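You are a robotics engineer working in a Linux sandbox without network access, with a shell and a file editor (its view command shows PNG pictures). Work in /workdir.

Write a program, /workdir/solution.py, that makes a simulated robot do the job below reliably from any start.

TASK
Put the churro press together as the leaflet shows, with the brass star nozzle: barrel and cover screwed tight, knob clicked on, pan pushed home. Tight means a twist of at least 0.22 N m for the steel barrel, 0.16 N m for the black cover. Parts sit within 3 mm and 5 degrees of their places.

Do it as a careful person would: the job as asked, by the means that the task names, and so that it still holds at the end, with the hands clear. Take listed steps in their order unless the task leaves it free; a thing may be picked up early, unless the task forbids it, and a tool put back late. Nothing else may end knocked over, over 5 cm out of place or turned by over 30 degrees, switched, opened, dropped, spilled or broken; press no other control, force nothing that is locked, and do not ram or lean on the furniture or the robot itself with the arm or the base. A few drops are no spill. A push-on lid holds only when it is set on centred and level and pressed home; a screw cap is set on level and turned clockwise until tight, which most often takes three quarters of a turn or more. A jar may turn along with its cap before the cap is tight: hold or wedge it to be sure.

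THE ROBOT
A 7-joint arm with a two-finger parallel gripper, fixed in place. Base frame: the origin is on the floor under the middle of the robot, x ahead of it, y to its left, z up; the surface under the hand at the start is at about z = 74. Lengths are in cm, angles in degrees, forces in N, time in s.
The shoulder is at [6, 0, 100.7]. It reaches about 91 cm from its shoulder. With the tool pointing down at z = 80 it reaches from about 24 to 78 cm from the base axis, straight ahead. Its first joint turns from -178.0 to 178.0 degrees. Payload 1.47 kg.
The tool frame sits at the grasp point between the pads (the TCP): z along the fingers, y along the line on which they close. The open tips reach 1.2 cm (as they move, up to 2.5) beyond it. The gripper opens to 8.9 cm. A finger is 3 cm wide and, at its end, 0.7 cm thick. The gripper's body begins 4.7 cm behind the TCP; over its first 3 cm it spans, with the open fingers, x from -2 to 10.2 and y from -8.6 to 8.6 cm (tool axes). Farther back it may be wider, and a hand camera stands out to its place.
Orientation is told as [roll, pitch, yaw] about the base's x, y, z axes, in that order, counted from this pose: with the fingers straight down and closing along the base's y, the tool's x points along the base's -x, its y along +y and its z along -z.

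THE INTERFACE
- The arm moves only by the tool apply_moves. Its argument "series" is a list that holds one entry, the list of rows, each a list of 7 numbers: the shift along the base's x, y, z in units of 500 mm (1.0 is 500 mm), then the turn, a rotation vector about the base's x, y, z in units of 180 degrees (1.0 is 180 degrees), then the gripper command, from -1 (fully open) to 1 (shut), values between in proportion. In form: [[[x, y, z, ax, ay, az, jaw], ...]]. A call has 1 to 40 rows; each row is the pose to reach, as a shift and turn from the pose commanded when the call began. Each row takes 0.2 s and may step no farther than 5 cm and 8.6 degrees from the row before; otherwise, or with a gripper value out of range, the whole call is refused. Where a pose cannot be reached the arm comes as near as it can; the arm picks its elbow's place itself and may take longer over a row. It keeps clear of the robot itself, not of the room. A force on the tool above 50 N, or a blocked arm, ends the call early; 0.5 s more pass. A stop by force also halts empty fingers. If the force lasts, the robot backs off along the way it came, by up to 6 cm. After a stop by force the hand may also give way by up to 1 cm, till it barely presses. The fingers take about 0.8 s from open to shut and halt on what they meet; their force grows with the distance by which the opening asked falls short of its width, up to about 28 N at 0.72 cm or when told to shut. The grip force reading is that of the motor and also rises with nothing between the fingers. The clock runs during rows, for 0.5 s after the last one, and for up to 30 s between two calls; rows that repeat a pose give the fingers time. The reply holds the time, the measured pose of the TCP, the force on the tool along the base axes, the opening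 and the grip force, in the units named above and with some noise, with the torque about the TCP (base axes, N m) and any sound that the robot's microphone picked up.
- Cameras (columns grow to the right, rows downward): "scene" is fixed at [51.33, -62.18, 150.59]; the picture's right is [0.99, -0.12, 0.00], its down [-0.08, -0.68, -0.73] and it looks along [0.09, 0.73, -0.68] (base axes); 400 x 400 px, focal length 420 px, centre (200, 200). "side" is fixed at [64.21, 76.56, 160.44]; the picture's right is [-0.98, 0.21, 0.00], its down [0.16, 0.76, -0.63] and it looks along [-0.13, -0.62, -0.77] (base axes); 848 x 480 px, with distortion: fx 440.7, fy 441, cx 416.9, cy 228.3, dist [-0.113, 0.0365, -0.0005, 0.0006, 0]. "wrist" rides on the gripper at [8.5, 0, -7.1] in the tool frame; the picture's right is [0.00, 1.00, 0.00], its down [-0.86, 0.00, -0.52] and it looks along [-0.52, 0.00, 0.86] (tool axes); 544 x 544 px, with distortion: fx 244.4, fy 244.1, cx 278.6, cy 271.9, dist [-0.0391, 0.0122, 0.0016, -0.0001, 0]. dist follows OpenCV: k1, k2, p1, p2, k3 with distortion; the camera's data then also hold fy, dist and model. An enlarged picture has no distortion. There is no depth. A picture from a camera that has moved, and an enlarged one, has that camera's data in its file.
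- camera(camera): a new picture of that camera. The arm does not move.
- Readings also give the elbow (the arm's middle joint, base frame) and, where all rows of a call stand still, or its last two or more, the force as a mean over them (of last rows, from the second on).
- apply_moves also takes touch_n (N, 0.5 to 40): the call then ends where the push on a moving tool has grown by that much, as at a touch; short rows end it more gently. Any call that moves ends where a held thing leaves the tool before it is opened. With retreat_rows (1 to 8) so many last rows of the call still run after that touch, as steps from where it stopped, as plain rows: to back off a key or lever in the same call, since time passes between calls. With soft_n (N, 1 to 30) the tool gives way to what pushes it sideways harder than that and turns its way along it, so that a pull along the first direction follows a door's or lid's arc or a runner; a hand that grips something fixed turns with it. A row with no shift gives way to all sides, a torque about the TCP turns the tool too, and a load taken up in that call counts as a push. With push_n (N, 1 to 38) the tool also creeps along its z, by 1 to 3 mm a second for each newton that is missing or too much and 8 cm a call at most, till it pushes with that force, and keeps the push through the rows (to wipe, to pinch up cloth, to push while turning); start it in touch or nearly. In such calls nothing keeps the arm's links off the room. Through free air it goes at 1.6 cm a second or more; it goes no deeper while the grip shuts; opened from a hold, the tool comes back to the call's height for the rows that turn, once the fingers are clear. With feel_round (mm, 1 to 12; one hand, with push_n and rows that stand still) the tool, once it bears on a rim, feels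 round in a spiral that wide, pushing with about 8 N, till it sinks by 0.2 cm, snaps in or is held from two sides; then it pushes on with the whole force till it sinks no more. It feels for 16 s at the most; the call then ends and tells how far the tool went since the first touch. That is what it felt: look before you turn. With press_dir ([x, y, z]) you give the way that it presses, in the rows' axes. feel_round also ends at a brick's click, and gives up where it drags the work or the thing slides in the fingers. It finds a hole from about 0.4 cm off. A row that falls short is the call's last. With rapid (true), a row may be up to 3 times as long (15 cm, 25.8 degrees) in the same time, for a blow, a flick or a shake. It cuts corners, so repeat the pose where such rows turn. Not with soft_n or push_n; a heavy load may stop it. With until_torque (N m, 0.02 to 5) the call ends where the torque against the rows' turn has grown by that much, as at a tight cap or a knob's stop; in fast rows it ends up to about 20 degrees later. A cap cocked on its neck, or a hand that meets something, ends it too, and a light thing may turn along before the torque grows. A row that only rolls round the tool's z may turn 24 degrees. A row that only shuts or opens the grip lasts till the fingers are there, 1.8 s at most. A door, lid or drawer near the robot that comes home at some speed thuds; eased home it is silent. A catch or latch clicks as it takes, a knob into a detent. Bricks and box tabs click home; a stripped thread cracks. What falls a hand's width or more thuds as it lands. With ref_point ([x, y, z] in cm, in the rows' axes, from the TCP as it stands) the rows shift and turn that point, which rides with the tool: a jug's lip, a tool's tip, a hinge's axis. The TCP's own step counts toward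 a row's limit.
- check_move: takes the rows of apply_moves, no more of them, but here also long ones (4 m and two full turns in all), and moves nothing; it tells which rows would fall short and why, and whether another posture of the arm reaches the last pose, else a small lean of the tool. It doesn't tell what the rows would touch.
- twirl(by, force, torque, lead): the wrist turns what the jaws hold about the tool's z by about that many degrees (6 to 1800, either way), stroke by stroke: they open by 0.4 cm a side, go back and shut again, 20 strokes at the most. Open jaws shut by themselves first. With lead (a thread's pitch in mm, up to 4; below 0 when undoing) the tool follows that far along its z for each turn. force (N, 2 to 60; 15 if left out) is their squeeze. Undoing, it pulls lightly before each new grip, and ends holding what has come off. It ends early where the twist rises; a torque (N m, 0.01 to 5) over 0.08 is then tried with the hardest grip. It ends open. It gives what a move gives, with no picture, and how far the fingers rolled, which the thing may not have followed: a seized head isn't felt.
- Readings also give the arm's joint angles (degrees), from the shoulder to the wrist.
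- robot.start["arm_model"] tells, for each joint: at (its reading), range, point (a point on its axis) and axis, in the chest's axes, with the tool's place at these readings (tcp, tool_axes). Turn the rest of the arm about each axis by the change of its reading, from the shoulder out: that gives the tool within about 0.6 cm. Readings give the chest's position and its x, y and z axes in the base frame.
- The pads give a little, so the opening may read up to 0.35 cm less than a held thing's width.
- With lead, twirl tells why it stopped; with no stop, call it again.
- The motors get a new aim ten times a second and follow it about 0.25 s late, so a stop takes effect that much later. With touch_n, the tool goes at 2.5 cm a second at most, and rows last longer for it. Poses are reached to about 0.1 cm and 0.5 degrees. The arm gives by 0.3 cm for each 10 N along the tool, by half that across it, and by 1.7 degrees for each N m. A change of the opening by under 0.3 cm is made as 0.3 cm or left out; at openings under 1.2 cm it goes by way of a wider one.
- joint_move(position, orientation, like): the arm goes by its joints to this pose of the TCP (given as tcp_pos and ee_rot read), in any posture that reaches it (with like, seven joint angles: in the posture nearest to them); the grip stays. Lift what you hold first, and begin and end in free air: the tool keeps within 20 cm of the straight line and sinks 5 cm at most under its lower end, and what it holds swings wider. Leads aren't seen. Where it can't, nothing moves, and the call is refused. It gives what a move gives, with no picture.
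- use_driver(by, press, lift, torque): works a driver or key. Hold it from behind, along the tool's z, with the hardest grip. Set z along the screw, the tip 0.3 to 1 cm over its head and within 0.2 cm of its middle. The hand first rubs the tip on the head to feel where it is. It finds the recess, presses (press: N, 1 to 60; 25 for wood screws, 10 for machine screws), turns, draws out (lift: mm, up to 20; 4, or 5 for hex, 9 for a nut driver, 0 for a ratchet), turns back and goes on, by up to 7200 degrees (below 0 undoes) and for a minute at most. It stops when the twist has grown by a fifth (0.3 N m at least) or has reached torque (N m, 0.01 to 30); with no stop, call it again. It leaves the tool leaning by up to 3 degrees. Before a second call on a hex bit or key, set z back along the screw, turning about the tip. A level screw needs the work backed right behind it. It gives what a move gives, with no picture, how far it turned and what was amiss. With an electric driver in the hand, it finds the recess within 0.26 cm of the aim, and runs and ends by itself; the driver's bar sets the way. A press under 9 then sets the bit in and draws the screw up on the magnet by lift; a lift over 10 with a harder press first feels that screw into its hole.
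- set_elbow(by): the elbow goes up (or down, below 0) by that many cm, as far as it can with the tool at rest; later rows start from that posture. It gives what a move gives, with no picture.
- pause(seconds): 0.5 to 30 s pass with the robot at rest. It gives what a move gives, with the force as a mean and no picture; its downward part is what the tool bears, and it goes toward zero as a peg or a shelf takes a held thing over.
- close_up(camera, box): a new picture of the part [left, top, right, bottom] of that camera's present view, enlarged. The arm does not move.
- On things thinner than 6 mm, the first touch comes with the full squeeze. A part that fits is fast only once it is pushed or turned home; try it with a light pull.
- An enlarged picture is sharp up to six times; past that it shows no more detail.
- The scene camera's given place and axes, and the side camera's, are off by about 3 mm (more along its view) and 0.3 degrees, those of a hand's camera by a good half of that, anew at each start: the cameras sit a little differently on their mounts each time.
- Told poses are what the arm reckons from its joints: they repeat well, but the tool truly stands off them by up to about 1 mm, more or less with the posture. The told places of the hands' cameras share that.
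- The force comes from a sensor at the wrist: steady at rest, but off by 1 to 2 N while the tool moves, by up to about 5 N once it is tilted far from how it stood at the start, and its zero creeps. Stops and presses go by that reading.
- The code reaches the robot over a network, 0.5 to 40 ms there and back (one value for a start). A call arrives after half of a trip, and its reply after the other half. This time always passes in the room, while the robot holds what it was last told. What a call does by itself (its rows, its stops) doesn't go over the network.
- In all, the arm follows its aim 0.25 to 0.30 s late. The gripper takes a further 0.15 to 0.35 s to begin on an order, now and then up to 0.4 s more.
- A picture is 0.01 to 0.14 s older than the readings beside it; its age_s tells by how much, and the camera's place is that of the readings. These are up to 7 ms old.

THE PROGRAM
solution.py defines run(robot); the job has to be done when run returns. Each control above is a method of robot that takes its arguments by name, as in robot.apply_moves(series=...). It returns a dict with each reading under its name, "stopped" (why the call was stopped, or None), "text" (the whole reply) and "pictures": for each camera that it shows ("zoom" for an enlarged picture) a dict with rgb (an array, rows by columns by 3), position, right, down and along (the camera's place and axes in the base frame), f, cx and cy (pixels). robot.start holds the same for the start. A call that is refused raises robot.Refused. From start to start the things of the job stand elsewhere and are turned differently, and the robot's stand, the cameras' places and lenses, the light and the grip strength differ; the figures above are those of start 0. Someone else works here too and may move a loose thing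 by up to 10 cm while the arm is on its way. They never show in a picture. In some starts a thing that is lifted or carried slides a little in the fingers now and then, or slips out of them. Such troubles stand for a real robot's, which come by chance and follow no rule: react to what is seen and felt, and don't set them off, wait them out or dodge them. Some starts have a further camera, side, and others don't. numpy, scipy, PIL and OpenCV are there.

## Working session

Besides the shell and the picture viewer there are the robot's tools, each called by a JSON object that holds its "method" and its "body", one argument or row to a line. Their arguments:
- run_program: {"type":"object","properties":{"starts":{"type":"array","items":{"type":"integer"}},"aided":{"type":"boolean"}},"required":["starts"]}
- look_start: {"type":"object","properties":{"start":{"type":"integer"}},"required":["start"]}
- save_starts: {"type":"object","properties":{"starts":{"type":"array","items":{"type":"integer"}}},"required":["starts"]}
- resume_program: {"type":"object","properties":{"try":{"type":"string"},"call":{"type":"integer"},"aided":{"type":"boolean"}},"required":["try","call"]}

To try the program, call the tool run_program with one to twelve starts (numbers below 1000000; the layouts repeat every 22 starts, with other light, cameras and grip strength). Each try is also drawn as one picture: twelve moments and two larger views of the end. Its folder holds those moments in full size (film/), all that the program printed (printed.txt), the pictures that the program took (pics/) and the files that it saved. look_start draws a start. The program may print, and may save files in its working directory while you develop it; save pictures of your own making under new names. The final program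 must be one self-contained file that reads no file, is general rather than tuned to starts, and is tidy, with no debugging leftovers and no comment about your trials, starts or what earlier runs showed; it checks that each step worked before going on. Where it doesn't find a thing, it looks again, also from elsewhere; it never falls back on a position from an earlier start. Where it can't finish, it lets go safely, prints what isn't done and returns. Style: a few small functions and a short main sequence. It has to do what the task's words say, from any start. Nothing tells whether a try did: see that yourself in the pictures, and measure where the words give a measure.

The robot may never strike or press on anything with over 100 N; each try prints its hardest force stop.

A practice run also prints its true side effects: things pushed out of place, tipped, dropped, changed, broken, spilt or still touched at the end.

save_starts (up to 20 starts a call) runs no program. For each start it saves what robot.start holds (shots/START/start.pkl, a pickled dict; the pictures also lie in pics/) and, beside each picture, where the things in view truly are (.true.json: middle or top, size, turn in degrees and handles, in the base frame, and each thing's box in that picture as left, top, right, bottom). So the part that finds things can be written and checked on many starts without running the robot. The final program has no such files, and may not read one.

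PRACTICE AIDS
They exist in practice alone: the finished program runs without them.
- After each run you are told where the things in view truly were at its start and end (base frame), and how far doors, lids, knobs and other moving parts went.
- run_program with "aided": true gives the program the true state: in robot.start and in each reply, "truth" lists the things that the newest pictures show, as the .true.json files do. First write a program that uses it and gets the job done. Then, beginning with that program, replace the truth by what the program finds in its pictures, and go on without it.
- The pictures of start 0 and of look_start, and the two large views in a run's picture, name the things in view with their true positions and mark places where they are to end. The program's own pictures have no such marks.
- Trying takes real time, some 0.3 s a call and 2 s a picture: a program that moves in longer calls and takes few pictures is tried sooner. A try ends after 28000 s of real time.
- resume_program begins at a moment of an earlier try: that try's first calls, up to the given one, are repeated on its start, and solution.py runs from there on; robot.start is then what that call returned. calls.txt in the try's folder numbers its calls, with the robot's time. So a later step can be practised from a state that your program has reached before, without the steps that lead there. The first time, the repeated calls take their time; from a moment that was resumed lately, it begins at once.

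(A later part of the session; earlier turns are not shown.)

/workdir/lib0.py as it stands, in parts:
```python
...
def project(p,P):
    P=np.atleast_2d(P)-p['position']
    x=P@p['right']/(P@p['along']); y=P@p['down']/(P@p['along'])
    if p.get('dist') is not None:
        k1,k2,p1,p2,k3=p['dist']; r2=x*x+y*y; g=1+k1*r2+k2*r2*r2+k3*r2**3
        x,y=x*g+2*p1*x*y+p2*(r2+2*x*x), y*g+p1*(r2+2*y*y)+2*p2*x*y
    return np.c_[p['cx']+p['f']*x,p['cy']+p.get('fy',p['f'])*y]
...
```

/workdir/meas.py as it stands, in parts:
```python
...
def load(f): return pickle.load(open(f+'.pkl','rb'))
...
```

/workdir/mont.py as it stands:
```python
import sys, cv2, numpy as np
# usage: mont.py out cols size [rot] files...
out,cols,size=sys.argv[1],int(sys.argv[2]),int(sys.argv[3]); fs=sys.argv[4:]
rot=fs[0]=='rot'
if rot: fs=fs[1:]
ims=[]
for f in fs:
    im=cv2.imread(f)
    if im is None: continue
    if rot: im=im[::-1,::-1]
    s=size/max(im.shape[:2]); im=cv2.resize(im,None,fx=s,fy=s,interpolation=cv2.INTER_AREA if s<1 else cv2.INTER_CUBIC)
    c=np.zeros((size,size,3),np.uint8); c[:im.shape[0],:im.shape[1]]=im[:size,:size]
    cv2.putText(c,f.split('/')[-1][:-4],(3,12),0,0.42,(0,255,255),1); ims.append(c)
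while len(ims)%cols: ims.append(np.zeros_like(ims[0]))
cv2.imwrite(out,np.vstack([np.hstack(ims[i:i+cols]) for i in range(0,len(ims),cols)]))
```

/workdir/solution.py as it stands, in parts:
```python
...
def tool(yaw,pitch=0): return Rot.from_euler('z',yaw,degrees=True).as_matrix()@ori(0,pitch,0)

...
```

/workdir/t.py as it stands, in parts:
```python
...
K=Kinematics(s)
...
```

View /workdir/v/a.png

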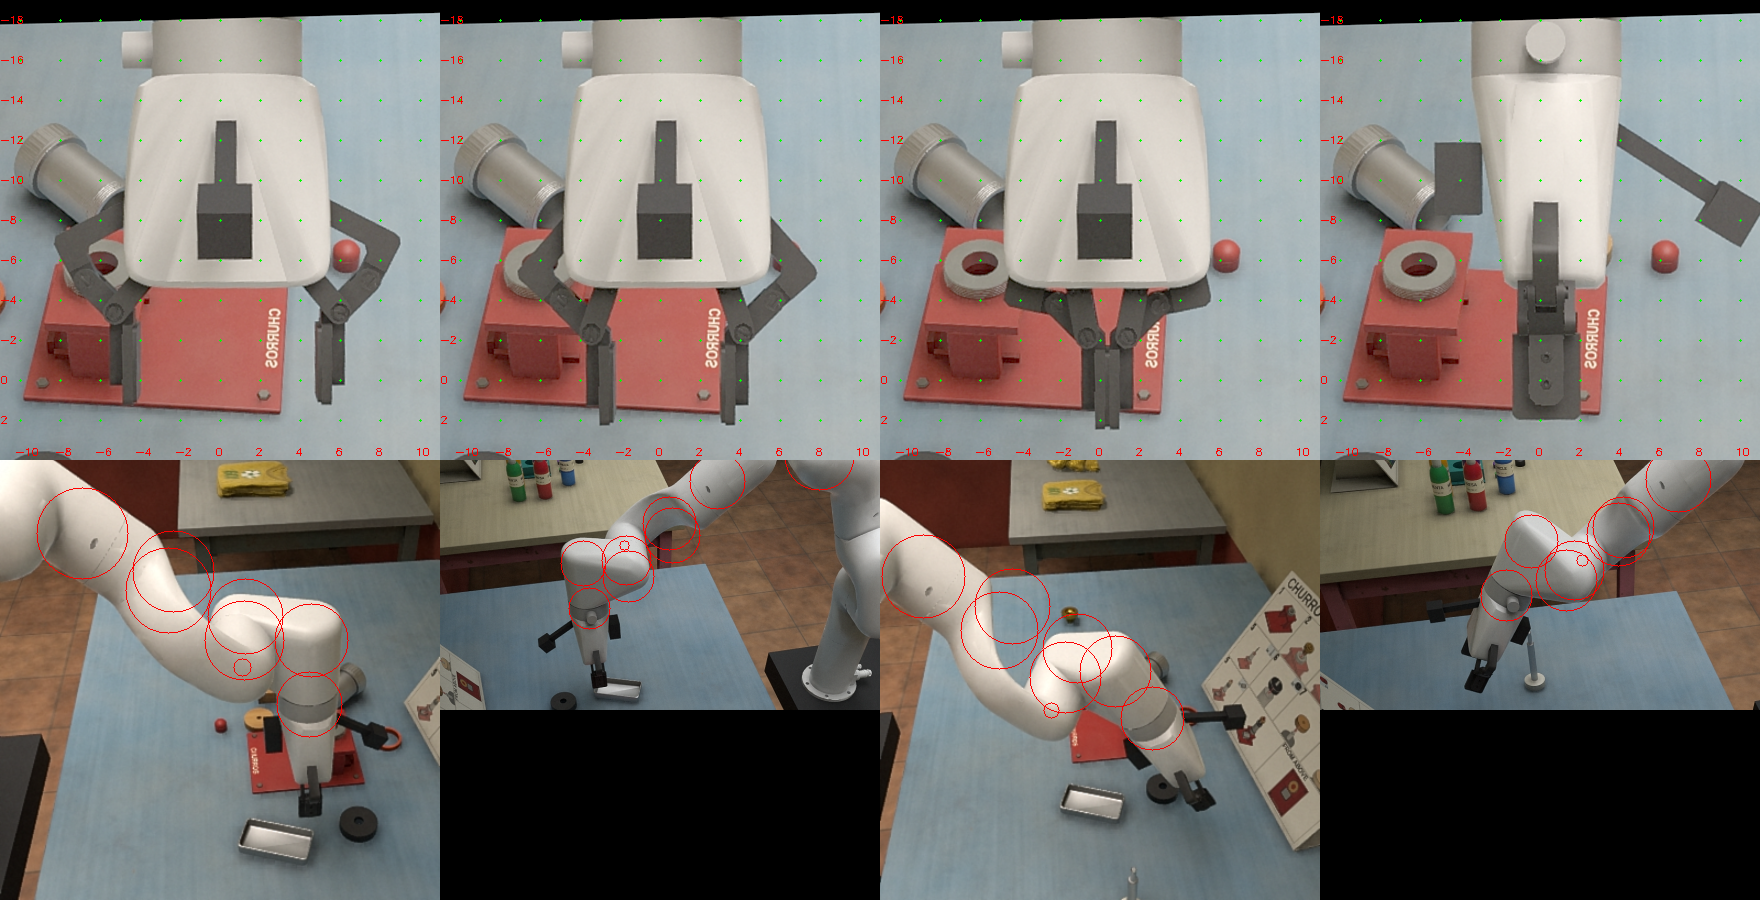

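```bash
mkdir -p /workdir/src; cd /workdir; cat > src/a_geometry.py <<'EOF'
"""Assemble the churro press: nozzle, gasket, barrel, plunger, cover, palm disc, knob, pan.

Every thing is found by fitting its shape to the wrist camera's pictures. Lengths are in cm,
angles in degrees, forces in N; a pose is a 4 x 4 matrix in the robot's base frame.
"""
import itertools
from dataclasses import dataclass

import cv2
import numpy as np
from scipy.spatial.transform import Rotation

TABLE = 74.0
X, Y, UP = np.eye(3)


class Setback(Exception):
    """A step did not work out; looking again and repeating it may help."""


# ---------------------------------------------------------------- geometry

def shift(x=0.0, y=0.0, z=0.0):
    pose = np.eye(4)
    pose[:3, 3] = x, y, z
    return pose


def turn(axis, degrees=1.0):
    pose = np.eye(4)
    pose[:3, :3] = cv2.Rodrigues(np.radians(degrees) * np.asarray(axis, float))[0]
    return pose


def inverse(pose):
    return np.linalg.inv(pose)


def carry(pose, points):
    return np.asarray(points, float) @ pose[:3, :3].T + pose[:3, 3]


def unit(vectors):
    return vectors / (np.linalg.norm(vectors, axis=-1, keepdims=True) + 1e-12)


def turn_between(start, end):
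    """Rotation vector, in degrees, that takes one pose's axes to the other's."""
    return Rotation.from_matrix(end[:3, :3] @ start[:3, :3].T).as_rotvec(degrees=True)


def distance(a, b):
    return np.linalg.norm(a[:3, 3] - b[:3, 3])


def tilt(pose):
    return np.degrees(np.arccos(np.clip(pose[2, 2], -1, 1)))


def heading(vector):
    return np.degrees(np.arctan2(vector[1], vector[0]))


def about(point, motion):
    return shift(*point) @ motion @ shift(*-np.asarray(point))


def box(x, y, z):
    """A block, as (middle, half sizes, radius of rounding), from its three ranges."""
    low, high = np.sort([x, y, z], axis=1).T
    return [*(low + high) / 2, *(high - low) / 2, 0.0]


def drum(radius, low, high, core=(0.0, 0.0)):
    return [0.0, 0.0, (low + high) / 2, *core, (high - low) / 2, radius]


def skin(blocks, spacing):
    """Points spread over the surface of some blocks."""
    points = []
    for block in np.array(blocks):
        half = block[3:6] + [block[6], block[6], 0]
        axes = [np.linspace(-h, h, 2 + int(2 * h / spacing)) for h in half]
        grid = np.stack(np.meshgrid(*axes), -1).reshape(-1, 3)
        grid = grid[(np.abs(grid) > half - 1e-6).any(1)]
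        core = np.clip(grid[:, :2], -block[3:5], block[3:5])
        out = grid[:, :2] - core
        grid[:, :2] = core + unit(out) * np.minimum(np.hypot(*out.T), block[6])[:, None]
        points.append(grid + block[:3])
    return np.vstack(points)


class Solids:
    """Blocks placed in the room, to keep clear of and to tell what they hide."""

    def __init__(self, placed):
        poses = np.array([pose for pose, blocks in placed for _ in blocks])
        self.blocks = np.vstack([blocks for _, blocks in placed])
        self.axes = poses[:, :3, :3]
        self.middles = poses[:, :3, 3] + np.einsum("bij,bj->bi", self.axes, self.blocks[:, :3])

    def distance(self, points):
        local = np.abs((points[None] - self.middles[:, None]) @ self.axes)
        x, y, z = np.moveaxis(local - self.blocks[:, None, 3:6], -1, 0)
        side = np.hypot(np.maximum(x, 0), np.maximum(y, 0)) + np.minimum(np.maximum(x, y), 0)
        side -= self.blocks[:, 6:]
        outside = np.hypot(np.maximum(side, 0), np.maximum(z, 0))
        return (outside + np.minimum(np.maximum(side, z), 0)).min(0)

    def hide(self, points, eye):
        length = np.linalg.norm(eye - points, axis=1)
        way = (eye - points) / length[:, None]
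        gone = np.full(len(points), 0.3)
        hidden = np.zeros(len(points), bool)
        for _ in range(30):
            live = np.flatnonzero(~hidden & (gone < length - 2.5))
            if not len(live):
                break
            free = self.distance(points[live] + gone[live, None] * way[live])
            hidden[live] = free < -0.02
            gone[live] += np.maximum(free, 0.25)
        return hidden


class Shape:
    """An outline (radius, height) swept round an upright axis, or round a core rectangle."""

    CELL = 0.02

    def __init__(self, outline, blocks, core=(0.0, 0.0)):
        self.outline, self.blocks, self.core = np.array(outline, float), blocks, np.array(core)
        self.radius, self.height = self.outline.max(0)
        self.middle = np.array([0, 0, self.height / 2])
        self.span = np.linalg.norm([*(self.core + self.radius * (1 if any(core) else 0.71)), self.height / 2])
        self.skin = skin(blocks, 0.9)
        self.sides = np.roll(self.outline, -1, axis=0) - self.outline
        bends = (unit(self.sides) * np.roll(unit(self.sides), 1, axis=0)).sum(1)
        self.creases = self.outline[(bends < 0.85) & (self.outline[:, 0] > 0)]
        section = np.zeros((int(self.height / self.CELL) + 6, int(self.radius / self.CELL) + 4), np.uint8)
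        cv2.fillPoly(section, [np.int32(self.outline / self.CELL + [0.5, 2.5])], 1)
        self.section = cv2.erode(section, np.ones((3, 3), np.uint8)) > 0

    def ring(self, radius, height, spacing):
        """Points and directions along the level ring through a point of the outline."""
        angles = np.linspace(0, 2 * np.pi, 4 * (2 + int(1.57 * radius / spacing)), endpoint=False) + 0.01
        out = np.c_[np.cos(angles), np.sin(angles)]
        flat, along = [radius * out + np.sign(out) * self.core], [out[:, ::-1] * [-1, 1]]
        for axis, sign in itertools.product((0, 1), (-1, 1)):
            run = np.arange(-self.core[axis], self.core[axis], spacing)
            side = np.c_[run, np.full(len(run), sign * (self.core[1 - axis] + radius))]
            flat.append(side[:, ::1 - 2 * axis])
            along.append(np.tile(np.eye(2)[axis], (len(run), 1)))
        flat, along = np.vstack(flat), np.vstack(along)
        return np.c_[flat, np.full(len(flat), height)], np.c_[along, np.zeros(len(flat))]

    def flanks(self, eye, spacing):
        """Points and directions along the lines where the surface turns away from the eye."""
        for (r, z), (dr, dz) in zip(self.outline, self.sides):
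            cosine = (r + dr * (eye[2] - z) / dz) / (np.hypot(*eye[:2]) + 1e-9) if dz > 0 else 2
            if abs(cosine) < 1 and not any(self.core):
                count = 1 + int(np.hypot(dr, dz) / spacing)
                steps = (np.arange(count)[:, None] + 0.5) / count
                for angle in np.arctan2(eye[1], eye[0]) + np.arccos(cosine) * np.array([-1, 1]):
                    out = np.array([np.cos(angle), np.sin(angle), 0])
                    along = dr * out + dz * UP
                    yield r * out + z * UP + steps * along, np.tile(unit(along), (count, 1))

    def edges(self, eye, spacing):
        """The edges that an eye, given in the shape's own frame, can see."""
        lines = [self.ring(r, z, spacing) for r, z in self.creases] + list(self.flanks(eye, spacing))
        points, along = (np.vstack(part) for part in zip(*lines))
        steps = np.geomspace(0.12, 2 * self.span, 40)
        rays = points[:, None] + steps[:, None] * unit(eye - points)[:, None]
        radii = np.linalg.norm(np.maximum(np.abs(rays[..., :2]) - self.core, 0), axis=-1)
        rows = np.clip(np.int32(rays[..., 2] / self.CELL + 2.5), 0, self.section.shape[0] - 1)
        columns = np.minimum(np.int32(radii / self.CELL + 0.5), self.section.shape[1] - 1)
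        seen = ~self.section[rows, columns].any(1)
        return points[seen], along[seen]

    def resting(self, x, y, level, lean=0.0, yaw=0.0):
        """The pose with the middle over (x, y) and the lowest point on the given level."""
        sine, cosine = np.sin(np.radians(lean)), np.cos(np.radians(lean))
        radii, heights = self.outline.T
        lowest = ((heights - self.middle[2]) * cosine - (radii + self.core[0]) * sine).min()
        return shift(x, y, level - lowest) @ turn(UP, yaw) @ turn(Y, lean) @ shift(*-self.middle)
EOF
cat > src/c_arm.py <<'EOF'
# ---------------------------------------------------------------- the arm

FULL_GAP = 8.88
PAD = 1.55
FINGERS_DOWN = turn(Y, 180)
CAMERA = np.array([8.5, 0.0, -7.1])
CAMERA_LEAN = 31.3


def tip_reach(gap):
    """How far the finger tips stand beyond the TCP at an opening."""
    return np.sqrt(5.5 ** 2 - (gap / 2 - 0.9) ** 2) - 3.0


def finger_blocks(gap):
    tip, blocks = tip_reach(gap), []
    elbow = np.interp(gap, [0, 5.3, FULL_GAP], [5.3, 7.5, 8.7])
    for side in (-1, 1):
        blocks += [box((-PAD, PAD), (side * gap / 2, side * (gap / 2 + 0.7)), (tip - 4.1, tip)),
                   box((-0.9, 0.9), (side * (gap / 2 + 0.7), side * (gap / 2 + 1.4)), (tip - 5.5, tip - 0.9)),
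                   box((-0.9, 0.9), (side * (gap / 2 + 1.4), side * (gap / 2 + 3.0)), (-7.0, tip - 4.4)),
                   box((-0.8, 0.8), (side * (gap / 2 + 3.0), side * elbow), (-8.5, tip - 5.9))]
    return blocks


PALM = [box((-2.3, 2.3), (-5.2, 5.2), (-8.0, -4.7)), box((-3.7, 3.7), (-5.2, 5.2), (-18.0, -8.0)),
        box((-5.7, -3.2), (-1.8, 1.8), (-12.2, -8.2))]
CAMERA_BODY = [box((8.0, 11.3), (-1.3, 1.3), (-10.4, -6.8)), box((3.7, 8.0), (-0.5, 0.5), (-13.0, -9.0))]
HAND_SKIN = skin(PALM + CAMERA_BODY, 1.1)


def tool_axes(yaw, lean=0.0):
    """Fingers down, the camera out along the yaw, and the finger tips swung that way by the lean."""
    return turn(UP, yaw + 180) @ turn(Y, lean) @ FINGERS_DOWN


class Kinematics:
    """Postures of the arm with the elbow up, and the room that its links take."""

    def __init__(self, start):
        model, chest = start["arm_model"], np.array(start["chest position"])
        self.zero = np.array(model["at"])
        self.limits = (np.array(model["range"]) + [4, -4]).T
        self.points, self.axes = np.array(model["point"]) + chest, unit(np.array(model["axis"]))
        self.tool = shift(*(model["tcp"] + chest))
        self.tool[:3, :3] = Rotation.from_matrix(np.transpose(model["tool_axes"])).as_matrix()
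        self.shoulder, _, _, elbow, _, wrist, flange = self.points
        self.length = np.linalg.norm(elbow - self.shoulder) + np.linalg.norm(wrist - elbow)
        x, y, self.wrist_back = carry(inverse(self.tool), wrist)
        self.wrist_aside = np.hypot(x, y)

    def forward(self, joints):
        rotation, origin, points, axes = np.eye(3), np.zeros(3), [], []
        for angle, point, axis in zip(np.radians(joints - self.zero), self.points, self.axes):
            points.append(rotation @ point + origin)
            axes.append(rotation @ axis)
            rotation = rotation @ cv2.Rodrigues(angle * axis)[0]
            origin = points[-1] - rotation @ point
        moved = shift(*origin)
        moved[:3, :3] = rotation
        return moved @ self.tool, np.array(points), np.array(axes)

    def slack(self, pose):
        """How much reach is left at a pose of the tool."""
        x, y, z = carry(inverse(pose), self.shoulder)
        return self.length - np.hypot(np.hypot(x, y) - self.wrist_aside, z - self.wrist_back)

    def solve(self, pose, joints=None):
        if self.slack(pose) < 0.25:
            return None
        if joints is None:
            bearing = heading(carry(pose, self.wrist_back * UP) - self.shoulder)
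            camera_side = heading(np.cross(pose[:3, 1], -UP))
            joints = np.array([bearing, 30, 0, 95, 0, 55, (bearing - camera_side + 180) % 360 - 180])
        for _ in range(30):
            at, points, axes = self.forward(joints)
            error = np.r_[pose[:3, 3] - at[:3, 3], 20 * np.radians(turn_between(at, pose))]
            if np.linalg.norm(error) < 0.03:
                return joints
            jacobian = np.vstack([np.cross(axes, at[:3, 3] - points).T, 20 * axes.T]) * [1, 1, 0.3, 1, 1, 1, 1]
            step = jacobian.T @ np.linalg.solve(jacobian @ jacobian.T + 0.3 * np.eye(6), error)
            step = np.degrees(step) * [1, 1, 0.3, 1, 1, 1, 1]
            joints = np.clip(joints + step / max(1, np.abs(step).max() / 25), *self.limits)
        return None

    def links(self, joints):
        """The tool's pose, and balls that cover the wrist and the forearm."""
        pose, points, axes = self.forward(joints)
        wrist, ahead, aside = points[5], axes[4], axes[5]
        offsets = [(0, 0), (0, -4), (-6, -5), (-12, -3), (-18, 0), (-25, 0)]
        balls = [wrist + a * ahead + b * aside for a, b in offsets]
        return pose, np.vstack([balls, points[3], carry(pose, [[0, 0, -20], [0, 0, -25]])])


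class Arm:
    """The robot's controls, in terms of poses."""

    def __init__(self, robot):
        self.robot, self.reading = robot, robot.start
        self.kinematics = Kinematics(robot.start)
        self.jaw = -1.0

    @property
    def pose(self):
        pose = shift(*self.reading["tcp_pos"])
        pose[:3, :3] = Rotation.from_euler("xyz", self.reading["ee_rot"], degrees=True).as_matrix()
        return pose @ FINGERS_DOWN

    @property
    def gap(self):
        return self.reading["finger_gap"]

    @property
    def joints(self):
        return np.array(self.reading["joint angles"])

    def call(self, control, **arguments):
        try:
            self.reading = getattr(self.robot, control)(**arguments)
        except self.robot.Refused as refusal:
            raise Setback(f"{control} was refused: {refusal}") from None
        return self.reading

    def rows(self, steps, **options):
        """Run rows of (shift, turn); tells whether the call ran to its end."""
        rows = [[*(np.array(s[:3]) / 50).tolist(), *(np.array(s[3:]) / 180).tolist(), self.jaw] for s in steps]
        return not self.call("apply_moves", series=[rows], **options)["stopped"]

    def slide(self, goal, pace=2.0, **options):
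        """Go straight to a pose, by so many cm a row; tells whether nothing stopped the arm."""
        way = np.r_[goal[:3, 3] - self.pose[:3, 3], turn_between(self.pose, goal)]
        count = int(min(38, 1 + max(np.linalg.norm(way[:3]) / pace, np.linalg.norm(way[3:]) / 6)))
        return self.rows([way * min(1, i / count) for i in range(1, count + 2)], **options)

    def swing(self, joints):
        """Go to a posture by the joints, through free air."""
        pose = self.kinematics.forward(joints)[0] @ inverse(FINGERS_DOWN)
        angles = Rotation.from_matrix(pose[:3, :3]).as_euler("xyz", degrees=True)
        self.call("joint_move", position=pose[:3, 3].tolist(), orientation=angles.tolist(), like=joints.tolist())
        if self.reading["stopped"]:
            raise Setback(f"the arm was stopped on its way: {self.reading['stopped']}")

    def grip(self, gap):
        self.jaw = float(np.clip(1 - 2 * gap / FULL_GAP, -1, 1))
        self.rows([np.zeros(6)] * 3)
EOF
cat > build.sh <<'EOF'
#!/bin/bash
# build.sh [extra files]: joins the modules into solution.py
python3 - "$@" <<'PY'
import sys,glob
parts=[open(f).read().strip('\n') for f in sorted(glob.glob('/workdir/src/*.py'))]
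open('/workdir/core.py','w').write('\n\n\n'.join(parts)+'\n')
parts+=[open(f).read().strip('\n') for f in sys.argv[1:]]
open('/workdir/solution.py','w').write('\n\n\n'.join(parts)+'\n')
PY
EOF
chmod +x build.sh
cat > x_collect.py <<'EOF'
import pickle
def run(robot):
    arm=Arm(robot); K=arm.kinematics; out=[]
    spots=[(50,-18),(70,7),(50,32)]
    if arm.pose[1,3]>0: spots=spots[::-1]
    for x,y in spots:
        T=shift(x,y,116)@tool_axes(heading([x-6,y]),CAMERA_LEAN)@shift(*-CAMERA)
        arm.swing(K.solve(T))
        r=robot.camera(camera='wrist'); out.append(r)
    pickle.dump(out,open('survey.pkl','wb'))
EOF
./build.sh x_collect.py; python3 -c "
from core import *
import pickle,time
s=pickle.load(open('shots/0/start.pkl','rb'));K=Kinematics(s)
print(K.length,K.wrist_back,K.wrist_aside,len(HAND_SKIN))
for x,y in [(50,-18),(70,7),(50,32)]:
    T=shift(x,y,116)@tool_axes(heading([x-6,y]),CAMERA_LEAN)@shift(*-CAMERA); t=time.time();print(T.round(2)[:3].tolist(),K.solve(T).round(),K.slack(T),time.time()-t)
for x in (76,77,77.8): print(K.slack(shift(x,0,76.5)@tool_axes(0)),K.solve(shift(x,0,76.5)@tool_axes(60)))
"
```

```text
64.87904932379313 -24.682116687534887 7.604900776664481 888
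[[0.79, -0.38, 0.48, 46.69], [-0.32, -0.93, -0.2, -16.65], [0.52, 0.0, -0.85, 105.52]] [-22. -30.  -0. 142.  -0.  36.   0.] 31.865751825947747 0.0011675357818603516
[[0.85, 0.11, 0.52, 66.45], [0.09, -0.99, 0.06, 6.61], [0.52, 0.0, -0.85, 105.52]] [  6.   4.  -0. 111.  -0.  35.  -0.] 17.931909972413145 0.0007624626159667969
[[0.69, 0.59, 0.42, 47.11], [0.5, -0.81, 0.31, 29.9], [0.52, 0.0, -0.85, 105.52]] [ 36. -15.  -0. 131.   0.  33.  -0.] 26.466620574449017 0.0007259845733642578
2.4720878084721747 [-4.25190790e-03  6.20976704e+01 -3.14326023e-04  5.48162792e+01
 -9.87869404e-03  6.30740667e+01 -5.99946203e+01]
1.472117178944636 [-4.08241183e-03  6.61415410e+01 -1.75069431e-04  4.73899549e+01
 -1.01244808e-02  6.64620572e+01 -5.99949658e+01]
0.6721400166262015 [-3.86411450e-03  7.04048281e+01  1.44417214e-06  3.95441737e+01
 -1.04200407e-02  7.00364587e+01 -5.99953433e+01]
```

{"method": "run_program", "body": {
  "starts": [1,4,6,8,9,13]
}}

```text
start 1: the program ran to its end; ended at 7 s after 6 calls; force stops 0; side effects: none; picture: runs/007_start1/film.png
truly, at the start (base frame, cm): brass star nozzle middle [47.3, 22.4, 75.6], turned -85.0 degrees; orange gasket middle [81.3, 12.5, 74.5], turned 65.0 degrees; white plunger middle [53.8, 6.1, 80.5], turned 155.0 degrees; wooden palm disc middle [82.0, 21.2, 74.7], turned -84.0 degrees; steel drip pan middle [68.6, -1.8, 74.9], turned 93.0 degrees; steel barrel middle [74.4, 37.8, 76.8], turned 72.0 degrees; black cover middle [45.1, -6.0, 74.8], turned -82.0 degrees; red knob middle [65.6, -25.8, 75.1], turned 30.0 degrees; plain steel nozzle middle [63.0, 33.2, 76.0], turned -90.0 degrees
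truly, at the end (base frame, cm): brass star nozzle middle [47.3, 22.4, 75.6], turned -85.0 degrees; orange gasket middle [81.3, 12.5, 74.5], turned 65.0 degrees; white plunger middle [53.8, 6.1, 80.5], turned 155.0 degrees; wooden palm disc middle [82.0, 21.2, 74.7], turned -84.0 degrees; steel drip pan middle [68.6, -1.8, 74.9], turned 93.0 degrees; steel barrel middle [74.4, 37.8, 76.8], turned 72.0 degrees; black cover middle [45.1, -6.0, 74.8], turned -82.0 degrees; red knob middle [65.6, -25.8, 75.1], turned 30.0 degrees

start 4: the program ran to its end; ended at 8 s after 6 calls; force stops 0; side effects: none; picture: runs/007_start4/film.png
truly, at the start (base frame, cm): brass star nozzle middle [60.3, 29.3, 75.6], turned 57.0 degrees; orange gasket middle [74.0, 3.2, 74.5], turned -47.0 degrees; white plunger middle [81.1, 25.8, 80.5], turned -134.0 degrees; wooden palm disc middle [52.5, 9.7, 74.7], turned 170.0 degrees; steel drip pan middle [56.4, -2.8, 74.9], turned 149.0 degrees; steel barrel middle [73.4, 43.0, 76.8], turned -8.0 degrees; black cover middle [74.5, -16.4, 74.8], turned -74.0 degrees; red knob middle [70.8, 9.9, 75.1], turned -3.0 degrees
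truly, at the end (base frame, cm): brass star nozzle middle [60.3, 29.3, 75.6], turned 57.0 degrees; orange gasket middle [74.0, 3.2, 74.5], turned -47.0 degrees; white plunger middle [81.1, 25.8, 80.5], turned -134.0 degrees; wooden palm disc middle [52.5, 9.7, 74.7], turned 170.0 degrees; steel drip pan middle [56.4, -2.8, 74.9], turned 149.0 degrees; steel barrel middle [73.4, 43.0, 76.8], turned -8.0 degrees; black cover middle [74.5, -16.4, 74.8], turned -74.0 degrees; red knob middle [70.8, 9.9, 75.1], turned -3.0 degrees; plain steel nozzle middle [58.0, 38.2, 76.0], turned -90.0 degrees; nozzle block middle [58.0, 42.0, 75.3], turned -90.0 degrees

start 6: the program ran to its end; ended at 7 s after 6 calls; force stops 0; side effects: none; picture: runs/007_start6/film.png
truly, at the start (base frame, cm): brass star nozzle middle [59.5, 6.4, 76.2], turned -152.0 degrees; orange gasket middle [73.4, 18.9, 74.5], turned -154.0 degrees; white plunger middle [66.4, -12.7, 80.5], turned -144.0 degrees; wooden palm disc middle [75.9, 9.2, 74.7], turned 78.0 degrees; steel drip pan middle [78.6, -32.7, 74.9], turned 104.0 degrees; steel barrel middle [69.2, 35.0, 76.8], turned 62.0 degrees; black cover middle [57.1, -7.5, 74.8], turned 108.0 degrees; red knob middle [74.3, -21.0, 75.1], turned -136.0 degrees; plain steel nozzle middle [58.0, 23.2, 76.0], turned -90.0 degrees
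truly, at the end (base frame, cm): brass star nozzle middle [59.5, 6.4, 76.2], turned -152.0 degrees; orange gasket middle [73.4, 18.9, 74.5], turned -154.0 degrees; white plunger middle [66.4, -12.7, 80.5], turned -144.0 degrees; wooden palm disc middle [75.9, 9.2, 74.7], turned 78.0 degrees; steel drip pan middle [78.6, -32.7, 74.9], turned 104.0 degrees; steel barrel middle [69.2, 35.0, 76.8], turned 62.0 degrees; black cover middle [57.1, -7.5, 74.8], turned 108.0 degrees; red knob middle [74.3, -21.0, 75.1], turned -136.0 degrees

start 8: the program ran to its end; ended at 7 s after 6 calls; force stops 0; side effects: none; picture: runs/007_start8/film.png
truly, at the start (base frame, cm): brass star nozzle middle [65.1, 14.1, 76.2], turned 178.0 degrees; orange gasket middle [79.4, 1.0, 74.5], turned 22.0 degrees; white plunger middle [69.4, -17.3, 80.5], turned 110.0 degrees; wooden palm disc middle [54.9, 25.0, 74.7], turned 86.0 degrees; steel drip pan middle [67.7, 0.9, 74.9], turned 100.0 degrees; steel barrel middle [78.7, 39.1, 76.8], turned 149.0 degrees; black cover middle [49.3, 10.6, 74.8], turned -110.0 degrees; red knob middle [55.1, -13.0, 75.1], turned -88.0 degrees; plain steel nozzle middle [63.0, 33.2, 76.0], turned -90.0 degrees; nozzle block middle [63.0, 37.0, 75.3], turned -90.0 degrees
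truly, at the end (base frame, cm): brass star nozzle middle [65.1, 14.1, 76.2], turned 178.0 degrees; orange gasket middle [79.4, 1.0, 74.5], turned 22.0 degrees; white plunger middle [69.4, -17.3, 80.5], turned 110.0 degrees; wooden palm disc middle [54.9, 25.0, 74.7], turned 86.0 degrees; steel drip pan middle [67.7, 0.9, 74.9], turned 100.0 degrees; steel barrel middle [78.7, 39.1, 76.8], turned 149.0 degrees; black cover middle [49.3, 10.6, 74.8], turned -110.0 degrees; red knob middle [55.1, -13.0, 75.1], turned -88.0 degrees

start 9: the program ran to its end; ended at 8 s after 6 calls; force stops 0; side effects: none; picture: runs/007_start9/film.png
truly, at the start (base frame, cm): brass star nozzle middle [65.4, 10.5, 75.5], turned 11.0 degrees; orange gasket middle [68.7, 2.2, 74.5], turned 171.0 degrees; white plunger middle [74.4, -24.7, 80.5], turned -177.0 degrees; wooden palm disc middle [54.8, 0.6, 74.7], turned -64.0 degrees; steel drip pan middle [43.6, -4.7, 74.9], turned -56.0 degrees; steel barrel middle [68.8, 57.8, 76.8], turned -172.0 degrees; black cover middle [75.6, 11.8, 74.8], turned -100.0 degrees; red knob middle [48.1, -18.5, 75.1], turned 109.0 degrees; plain steel nozzle middle [58.0, 38.2, 76.0], turned -90.0 degrees
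truly, at the end (base frame, cm): brass star nozzle middle [65.4, 10.5, 75.5], turned 11.0 degrees; orange gasket middle [68.7, 2.2, 74.5], turned 171.0 degrees; white plunger middle [74.4, -24.7, 80.5], turned -177.0 degrees; wooden palm disc middle [54.8, 0.6, 74.7], turned -64.0 degrees; steel drip pan middle [43.6, -4.7, 74.9], turned -56.0 degrees; steel barrel middle [68.8, 57.8, 76.8], turned -172.0 degrees; black cover middle [75.6, 11.8, 74.8], turned -100.0 degrees; red knob middle [48.1, -18.5, 75.1], turned 109.0 degrees

start 13: the program ran to its end; ended at 7 s after 6 calls; force stops 0; side effects: none; picture: runs/007_start13/film.png
truly, at the start (base frame, cm): brass star nozzle middle [42.9, 9.8, 75.6], turned -113.0 degrees; orange gasket middle [57.9, -2.4, 74.5], turned 171.0 degrees; white plunger middle [80.8, 11.1, 80.5], turned -83.0 degrees; wooden palm disc middle [61.1, -30.5, 74.7], turned 72.0 degrees; steel drip pan middle [68.8, -6.8, 74.9], turned 16.0 degrees; steel barrel middle [61.1, 49.7, 76.8], turned -169.0 degrees; black cover middle [59.9, -15.7, 74.8], turned 89.0 degrees; red knob middle [60.4, -9.7, 75.1], turned 30.0 degrees; plain steel nozzle middle [58.0, 28.2, 76.0], turned -90.0 degrees; nozzle block middle [58.0, 32.0, 75.3], turned -90.0 degrees
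truly, at the end (base frame, cm): brass star nozzle middle [42.9, 9.8, 75.6], turned -113.0 degrees; orange gasket middle [57.9, -2.4, 74.5], turned 171.0 degrees; white plunger middle [80.8, 11.1, 80.5], turned -83.0 degrees; wooden palm disc middle [61.1, -30.5, 74.7], turned 72.0 degrees; steel drip pan middle [68.8, -6.8, 74.9], turned 16.0 degrees; steel barrel middle [61.1, 49.7, 76.8], turned -169.0 degrees; black cover middle [59.9, -15.7, 74.8], turned 89.0 degrees; red knob middle [60.4, -9.7, 75.1], turned 30.0 degrees
```

```bash
cd /workdir; python3 mont.py v/a.png 3 544 runs/007_start9/pics/00{2,4,6}_wrist.png runs/007_start13/pics/00{2,4,6}_wrist.png
```

```text
[ WARN:0@0.018] global loadsave.cpp:275 findDecoder imread_('runs/007_start9/pics/004_wrist.png'): can't open/read file: check file path/integrity
[ WARN:0@0.018] global loadsave.cpp:275 findDecoder imread_('runs/007_start9/pics/006_wrist.png'): can't open/read file: check file path/integrity
[ WARN:0@0.037] global loadsave.cpp:275 findDecoder imread_('runs/007_start13/pics/006_wrist.png'): can't open/read file: check file path/integrity
```

View /workdir/v/a.png

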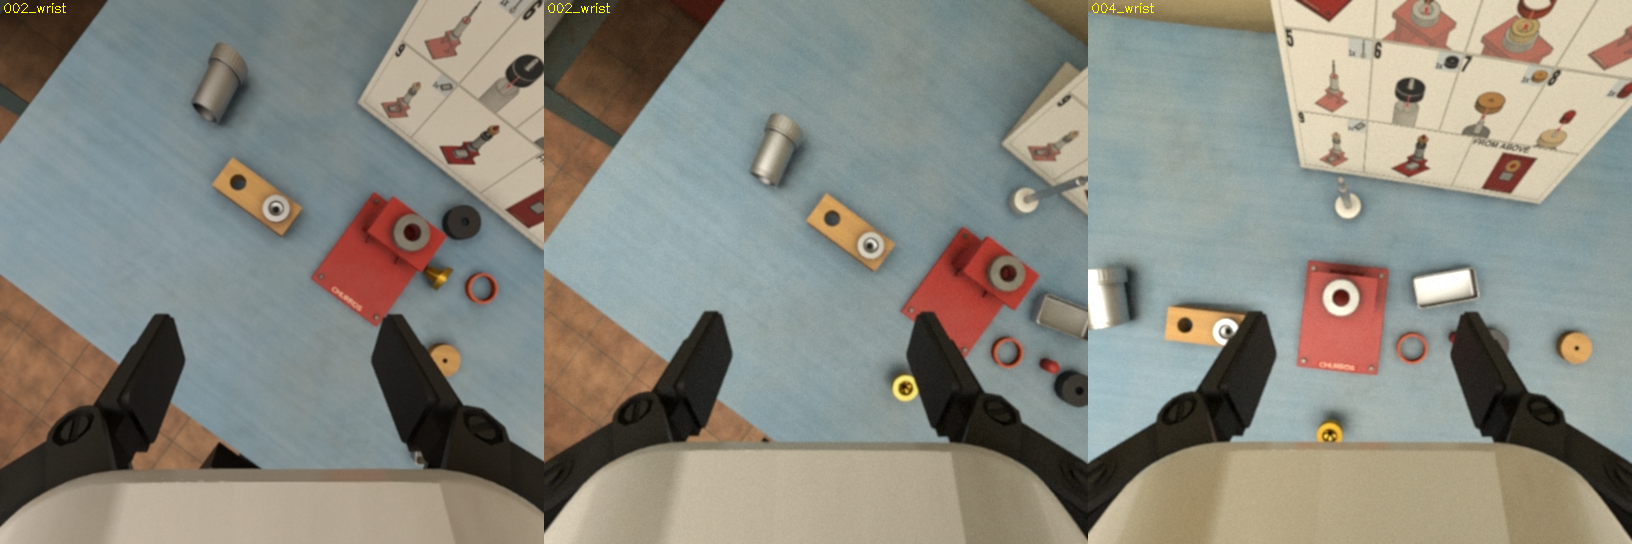

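```bash
cd /workdir; cat > t.py <<'EOF'
from core import *
import pickle,json
np.set_printoptions(suppress=True,precision=2,linewidth=150)
class R: pass
M=[]
for i in range(40):
    r=R(); r.start=pickle.load(open(f'shots/{i}/start.pkl','rb')); a=Arm(r); p=r.start['pictures']['wrist']
    C=shift(*p['position']); C[:3,:3]=np.c_[p['right'],p['down'],p['along']]
    m=inverse(a.pose)@C; M.append(np.r_[m[:3,3],m[:3,2],m[:3,0],p['cx'],p['cy'],p['dist'][0]])
M=np.array(M); print(M.min(0)); print(M.max(0)); print(M[:6])
from lib0 import project
S={}
for i in range(40):
    s=pickle.load(open(f'shots/{i}/start.pkl','rb')); p=s['pictures']['wrist']; im=p['rgb'].astype(float)
    L=np.log(cv2.GaussianBlur(im,(0,0),.7)+4); F=np.stack([L[...,0]-L[...,1],L[...,2]-L[...,1],L.mean(2)],-1)
    u=project(p,np.array([[x,y,74] for x in range(40,80,2) for y in range(-35,50,2)],float)).astype(int); u=u[((u>0)&(u<[544,320])).all(1)]
    f=F[u[:,1],u[:,0]]; w=np.median(f,0); S.setdefault('white',[]).append(np.r_[w[:2],np.exp(w[2])/100]); 
    S.setdefault('table',[]).extend((f-w)[np.abs(f-w)[:,:2].max(1)<.2][::20])
    for t in json.load(open(f'shots/{i}/pics/000_wrist.true.json'))['things']:
        r={'brass star nozzle':1.7,'orange gasket':2.4,'wooden palm disc':1.6,'black cover':1.8,'white plunger':1.4,'red knob':.4,'steel barrel':1,'steel drip pan':1.5}.get(t['name'])
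        if r is None: continue
        z=75.2 if 'plunger' in t['name'] else t['foot_top_z'][1]-.1 if 'barrel' not in t['name'] else 77
        an=np.arange(8)*.785; u=project(p,np.c_[t['centre'][0]+r*np.cos(an),t['centre'][1]+r*np.sin(an),0*an+z]).astype(int)
        if ((u>0)&(u<[544,310])).all(): S.setdefault(t['name'],[]).append(np.median(F[u[:,1],u[:,0]],0)-w)
for k,v in S.items(): v=np.array(v); print(k,len(v),np.percentile(v,3,axis=0),np.median(v,0),np.percentile(v,97,axis=0))
EOF
python3 t.py
```

```text
[  8.34  -0.14  -7.08  -0.52  -0.     0.85  -0.     1.    -0.   278.6  271.9   -0.04]
[  8.65   0.14  -7.01  -0.52   0.     0.86   0.     1.     0.   278.6  271.9   -0.04]
[[  8.55  -0.11  -7.06  -0.52   0.     0.86  -0.     1.    -0.   278.6  271.9   -0.04]
 [  8.41  -0.08  -7.04  -0.52   0.     0.86  -0.     1.    -0.   278.6  271.9   -0.04]
 [  8.4    0.1   -7.02  -0.52  -0.     0.86   0.     1.     0.   278.6  271.9   -0.04]
 [  8.65  -0.07  -7.04  -0.52  -0.     0.86   0.     1.     0.   278.6  271.9   -0.04]
 [  8.53   0.12  -7.04  -0.52  -0.     0.86   0.     1.     0.   278.6  271.9   -0.04]
 [  8.61  -0.1   -7.05  -0.52   0.     0.86  -0.     1.    -0.   278.6  271.9   -0.04]]
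white 40 [-0.2  -0.04  1.13] [-0.14  0.02  1.4 ] [-0.06  0.08  1.56]
table 934 [-0.06 -0.08 -0.48] [-0.    0.    0.01] [0.14 0.04 0.13]
brass star nozzle 19 [ 0.35 -1.25 -1.11] [ 0.41 -1.09 -0.65] [ 0.55 -0.88 -0.07]
wooden palm disc 24 [ 0.37 -0.57 -0.06] [ 0.38 -0.55 -0.02] [ 0.4  -0.49  0.11]
steel drip pan 12 [ 0.12 -0.16 -0.31] [ 0.14 -0.09 -0.03] [ 0.18 -0.05  0.39]
red knob 19 [ 0.63 -0.16 -0.53] [ 0.96 -0.12 -0.48] [ 1.04 -0.07 -0.25]
white plunger 13 [ 0.14 -0.12  0.06] [ 0.16 -0.12  0.31] [ 0.16 -0.11  0.35]
black cover 20 [ 0.14 -0.13 -1.06] [ 0.16 -0.09 -0.91] [ 0.19 -0.07 -0.65]
orange gasket 8 [ 0.55 -0.34 -0.46] [ 0.62 -0.22 -0.25] [ 0.77 -0.17 -0.18]
steel barrel 6 [ 0.14 -0.17 -0.16] [ 0.16 -0.09  0.28] [ 0.17 -0.06  0.48]
```

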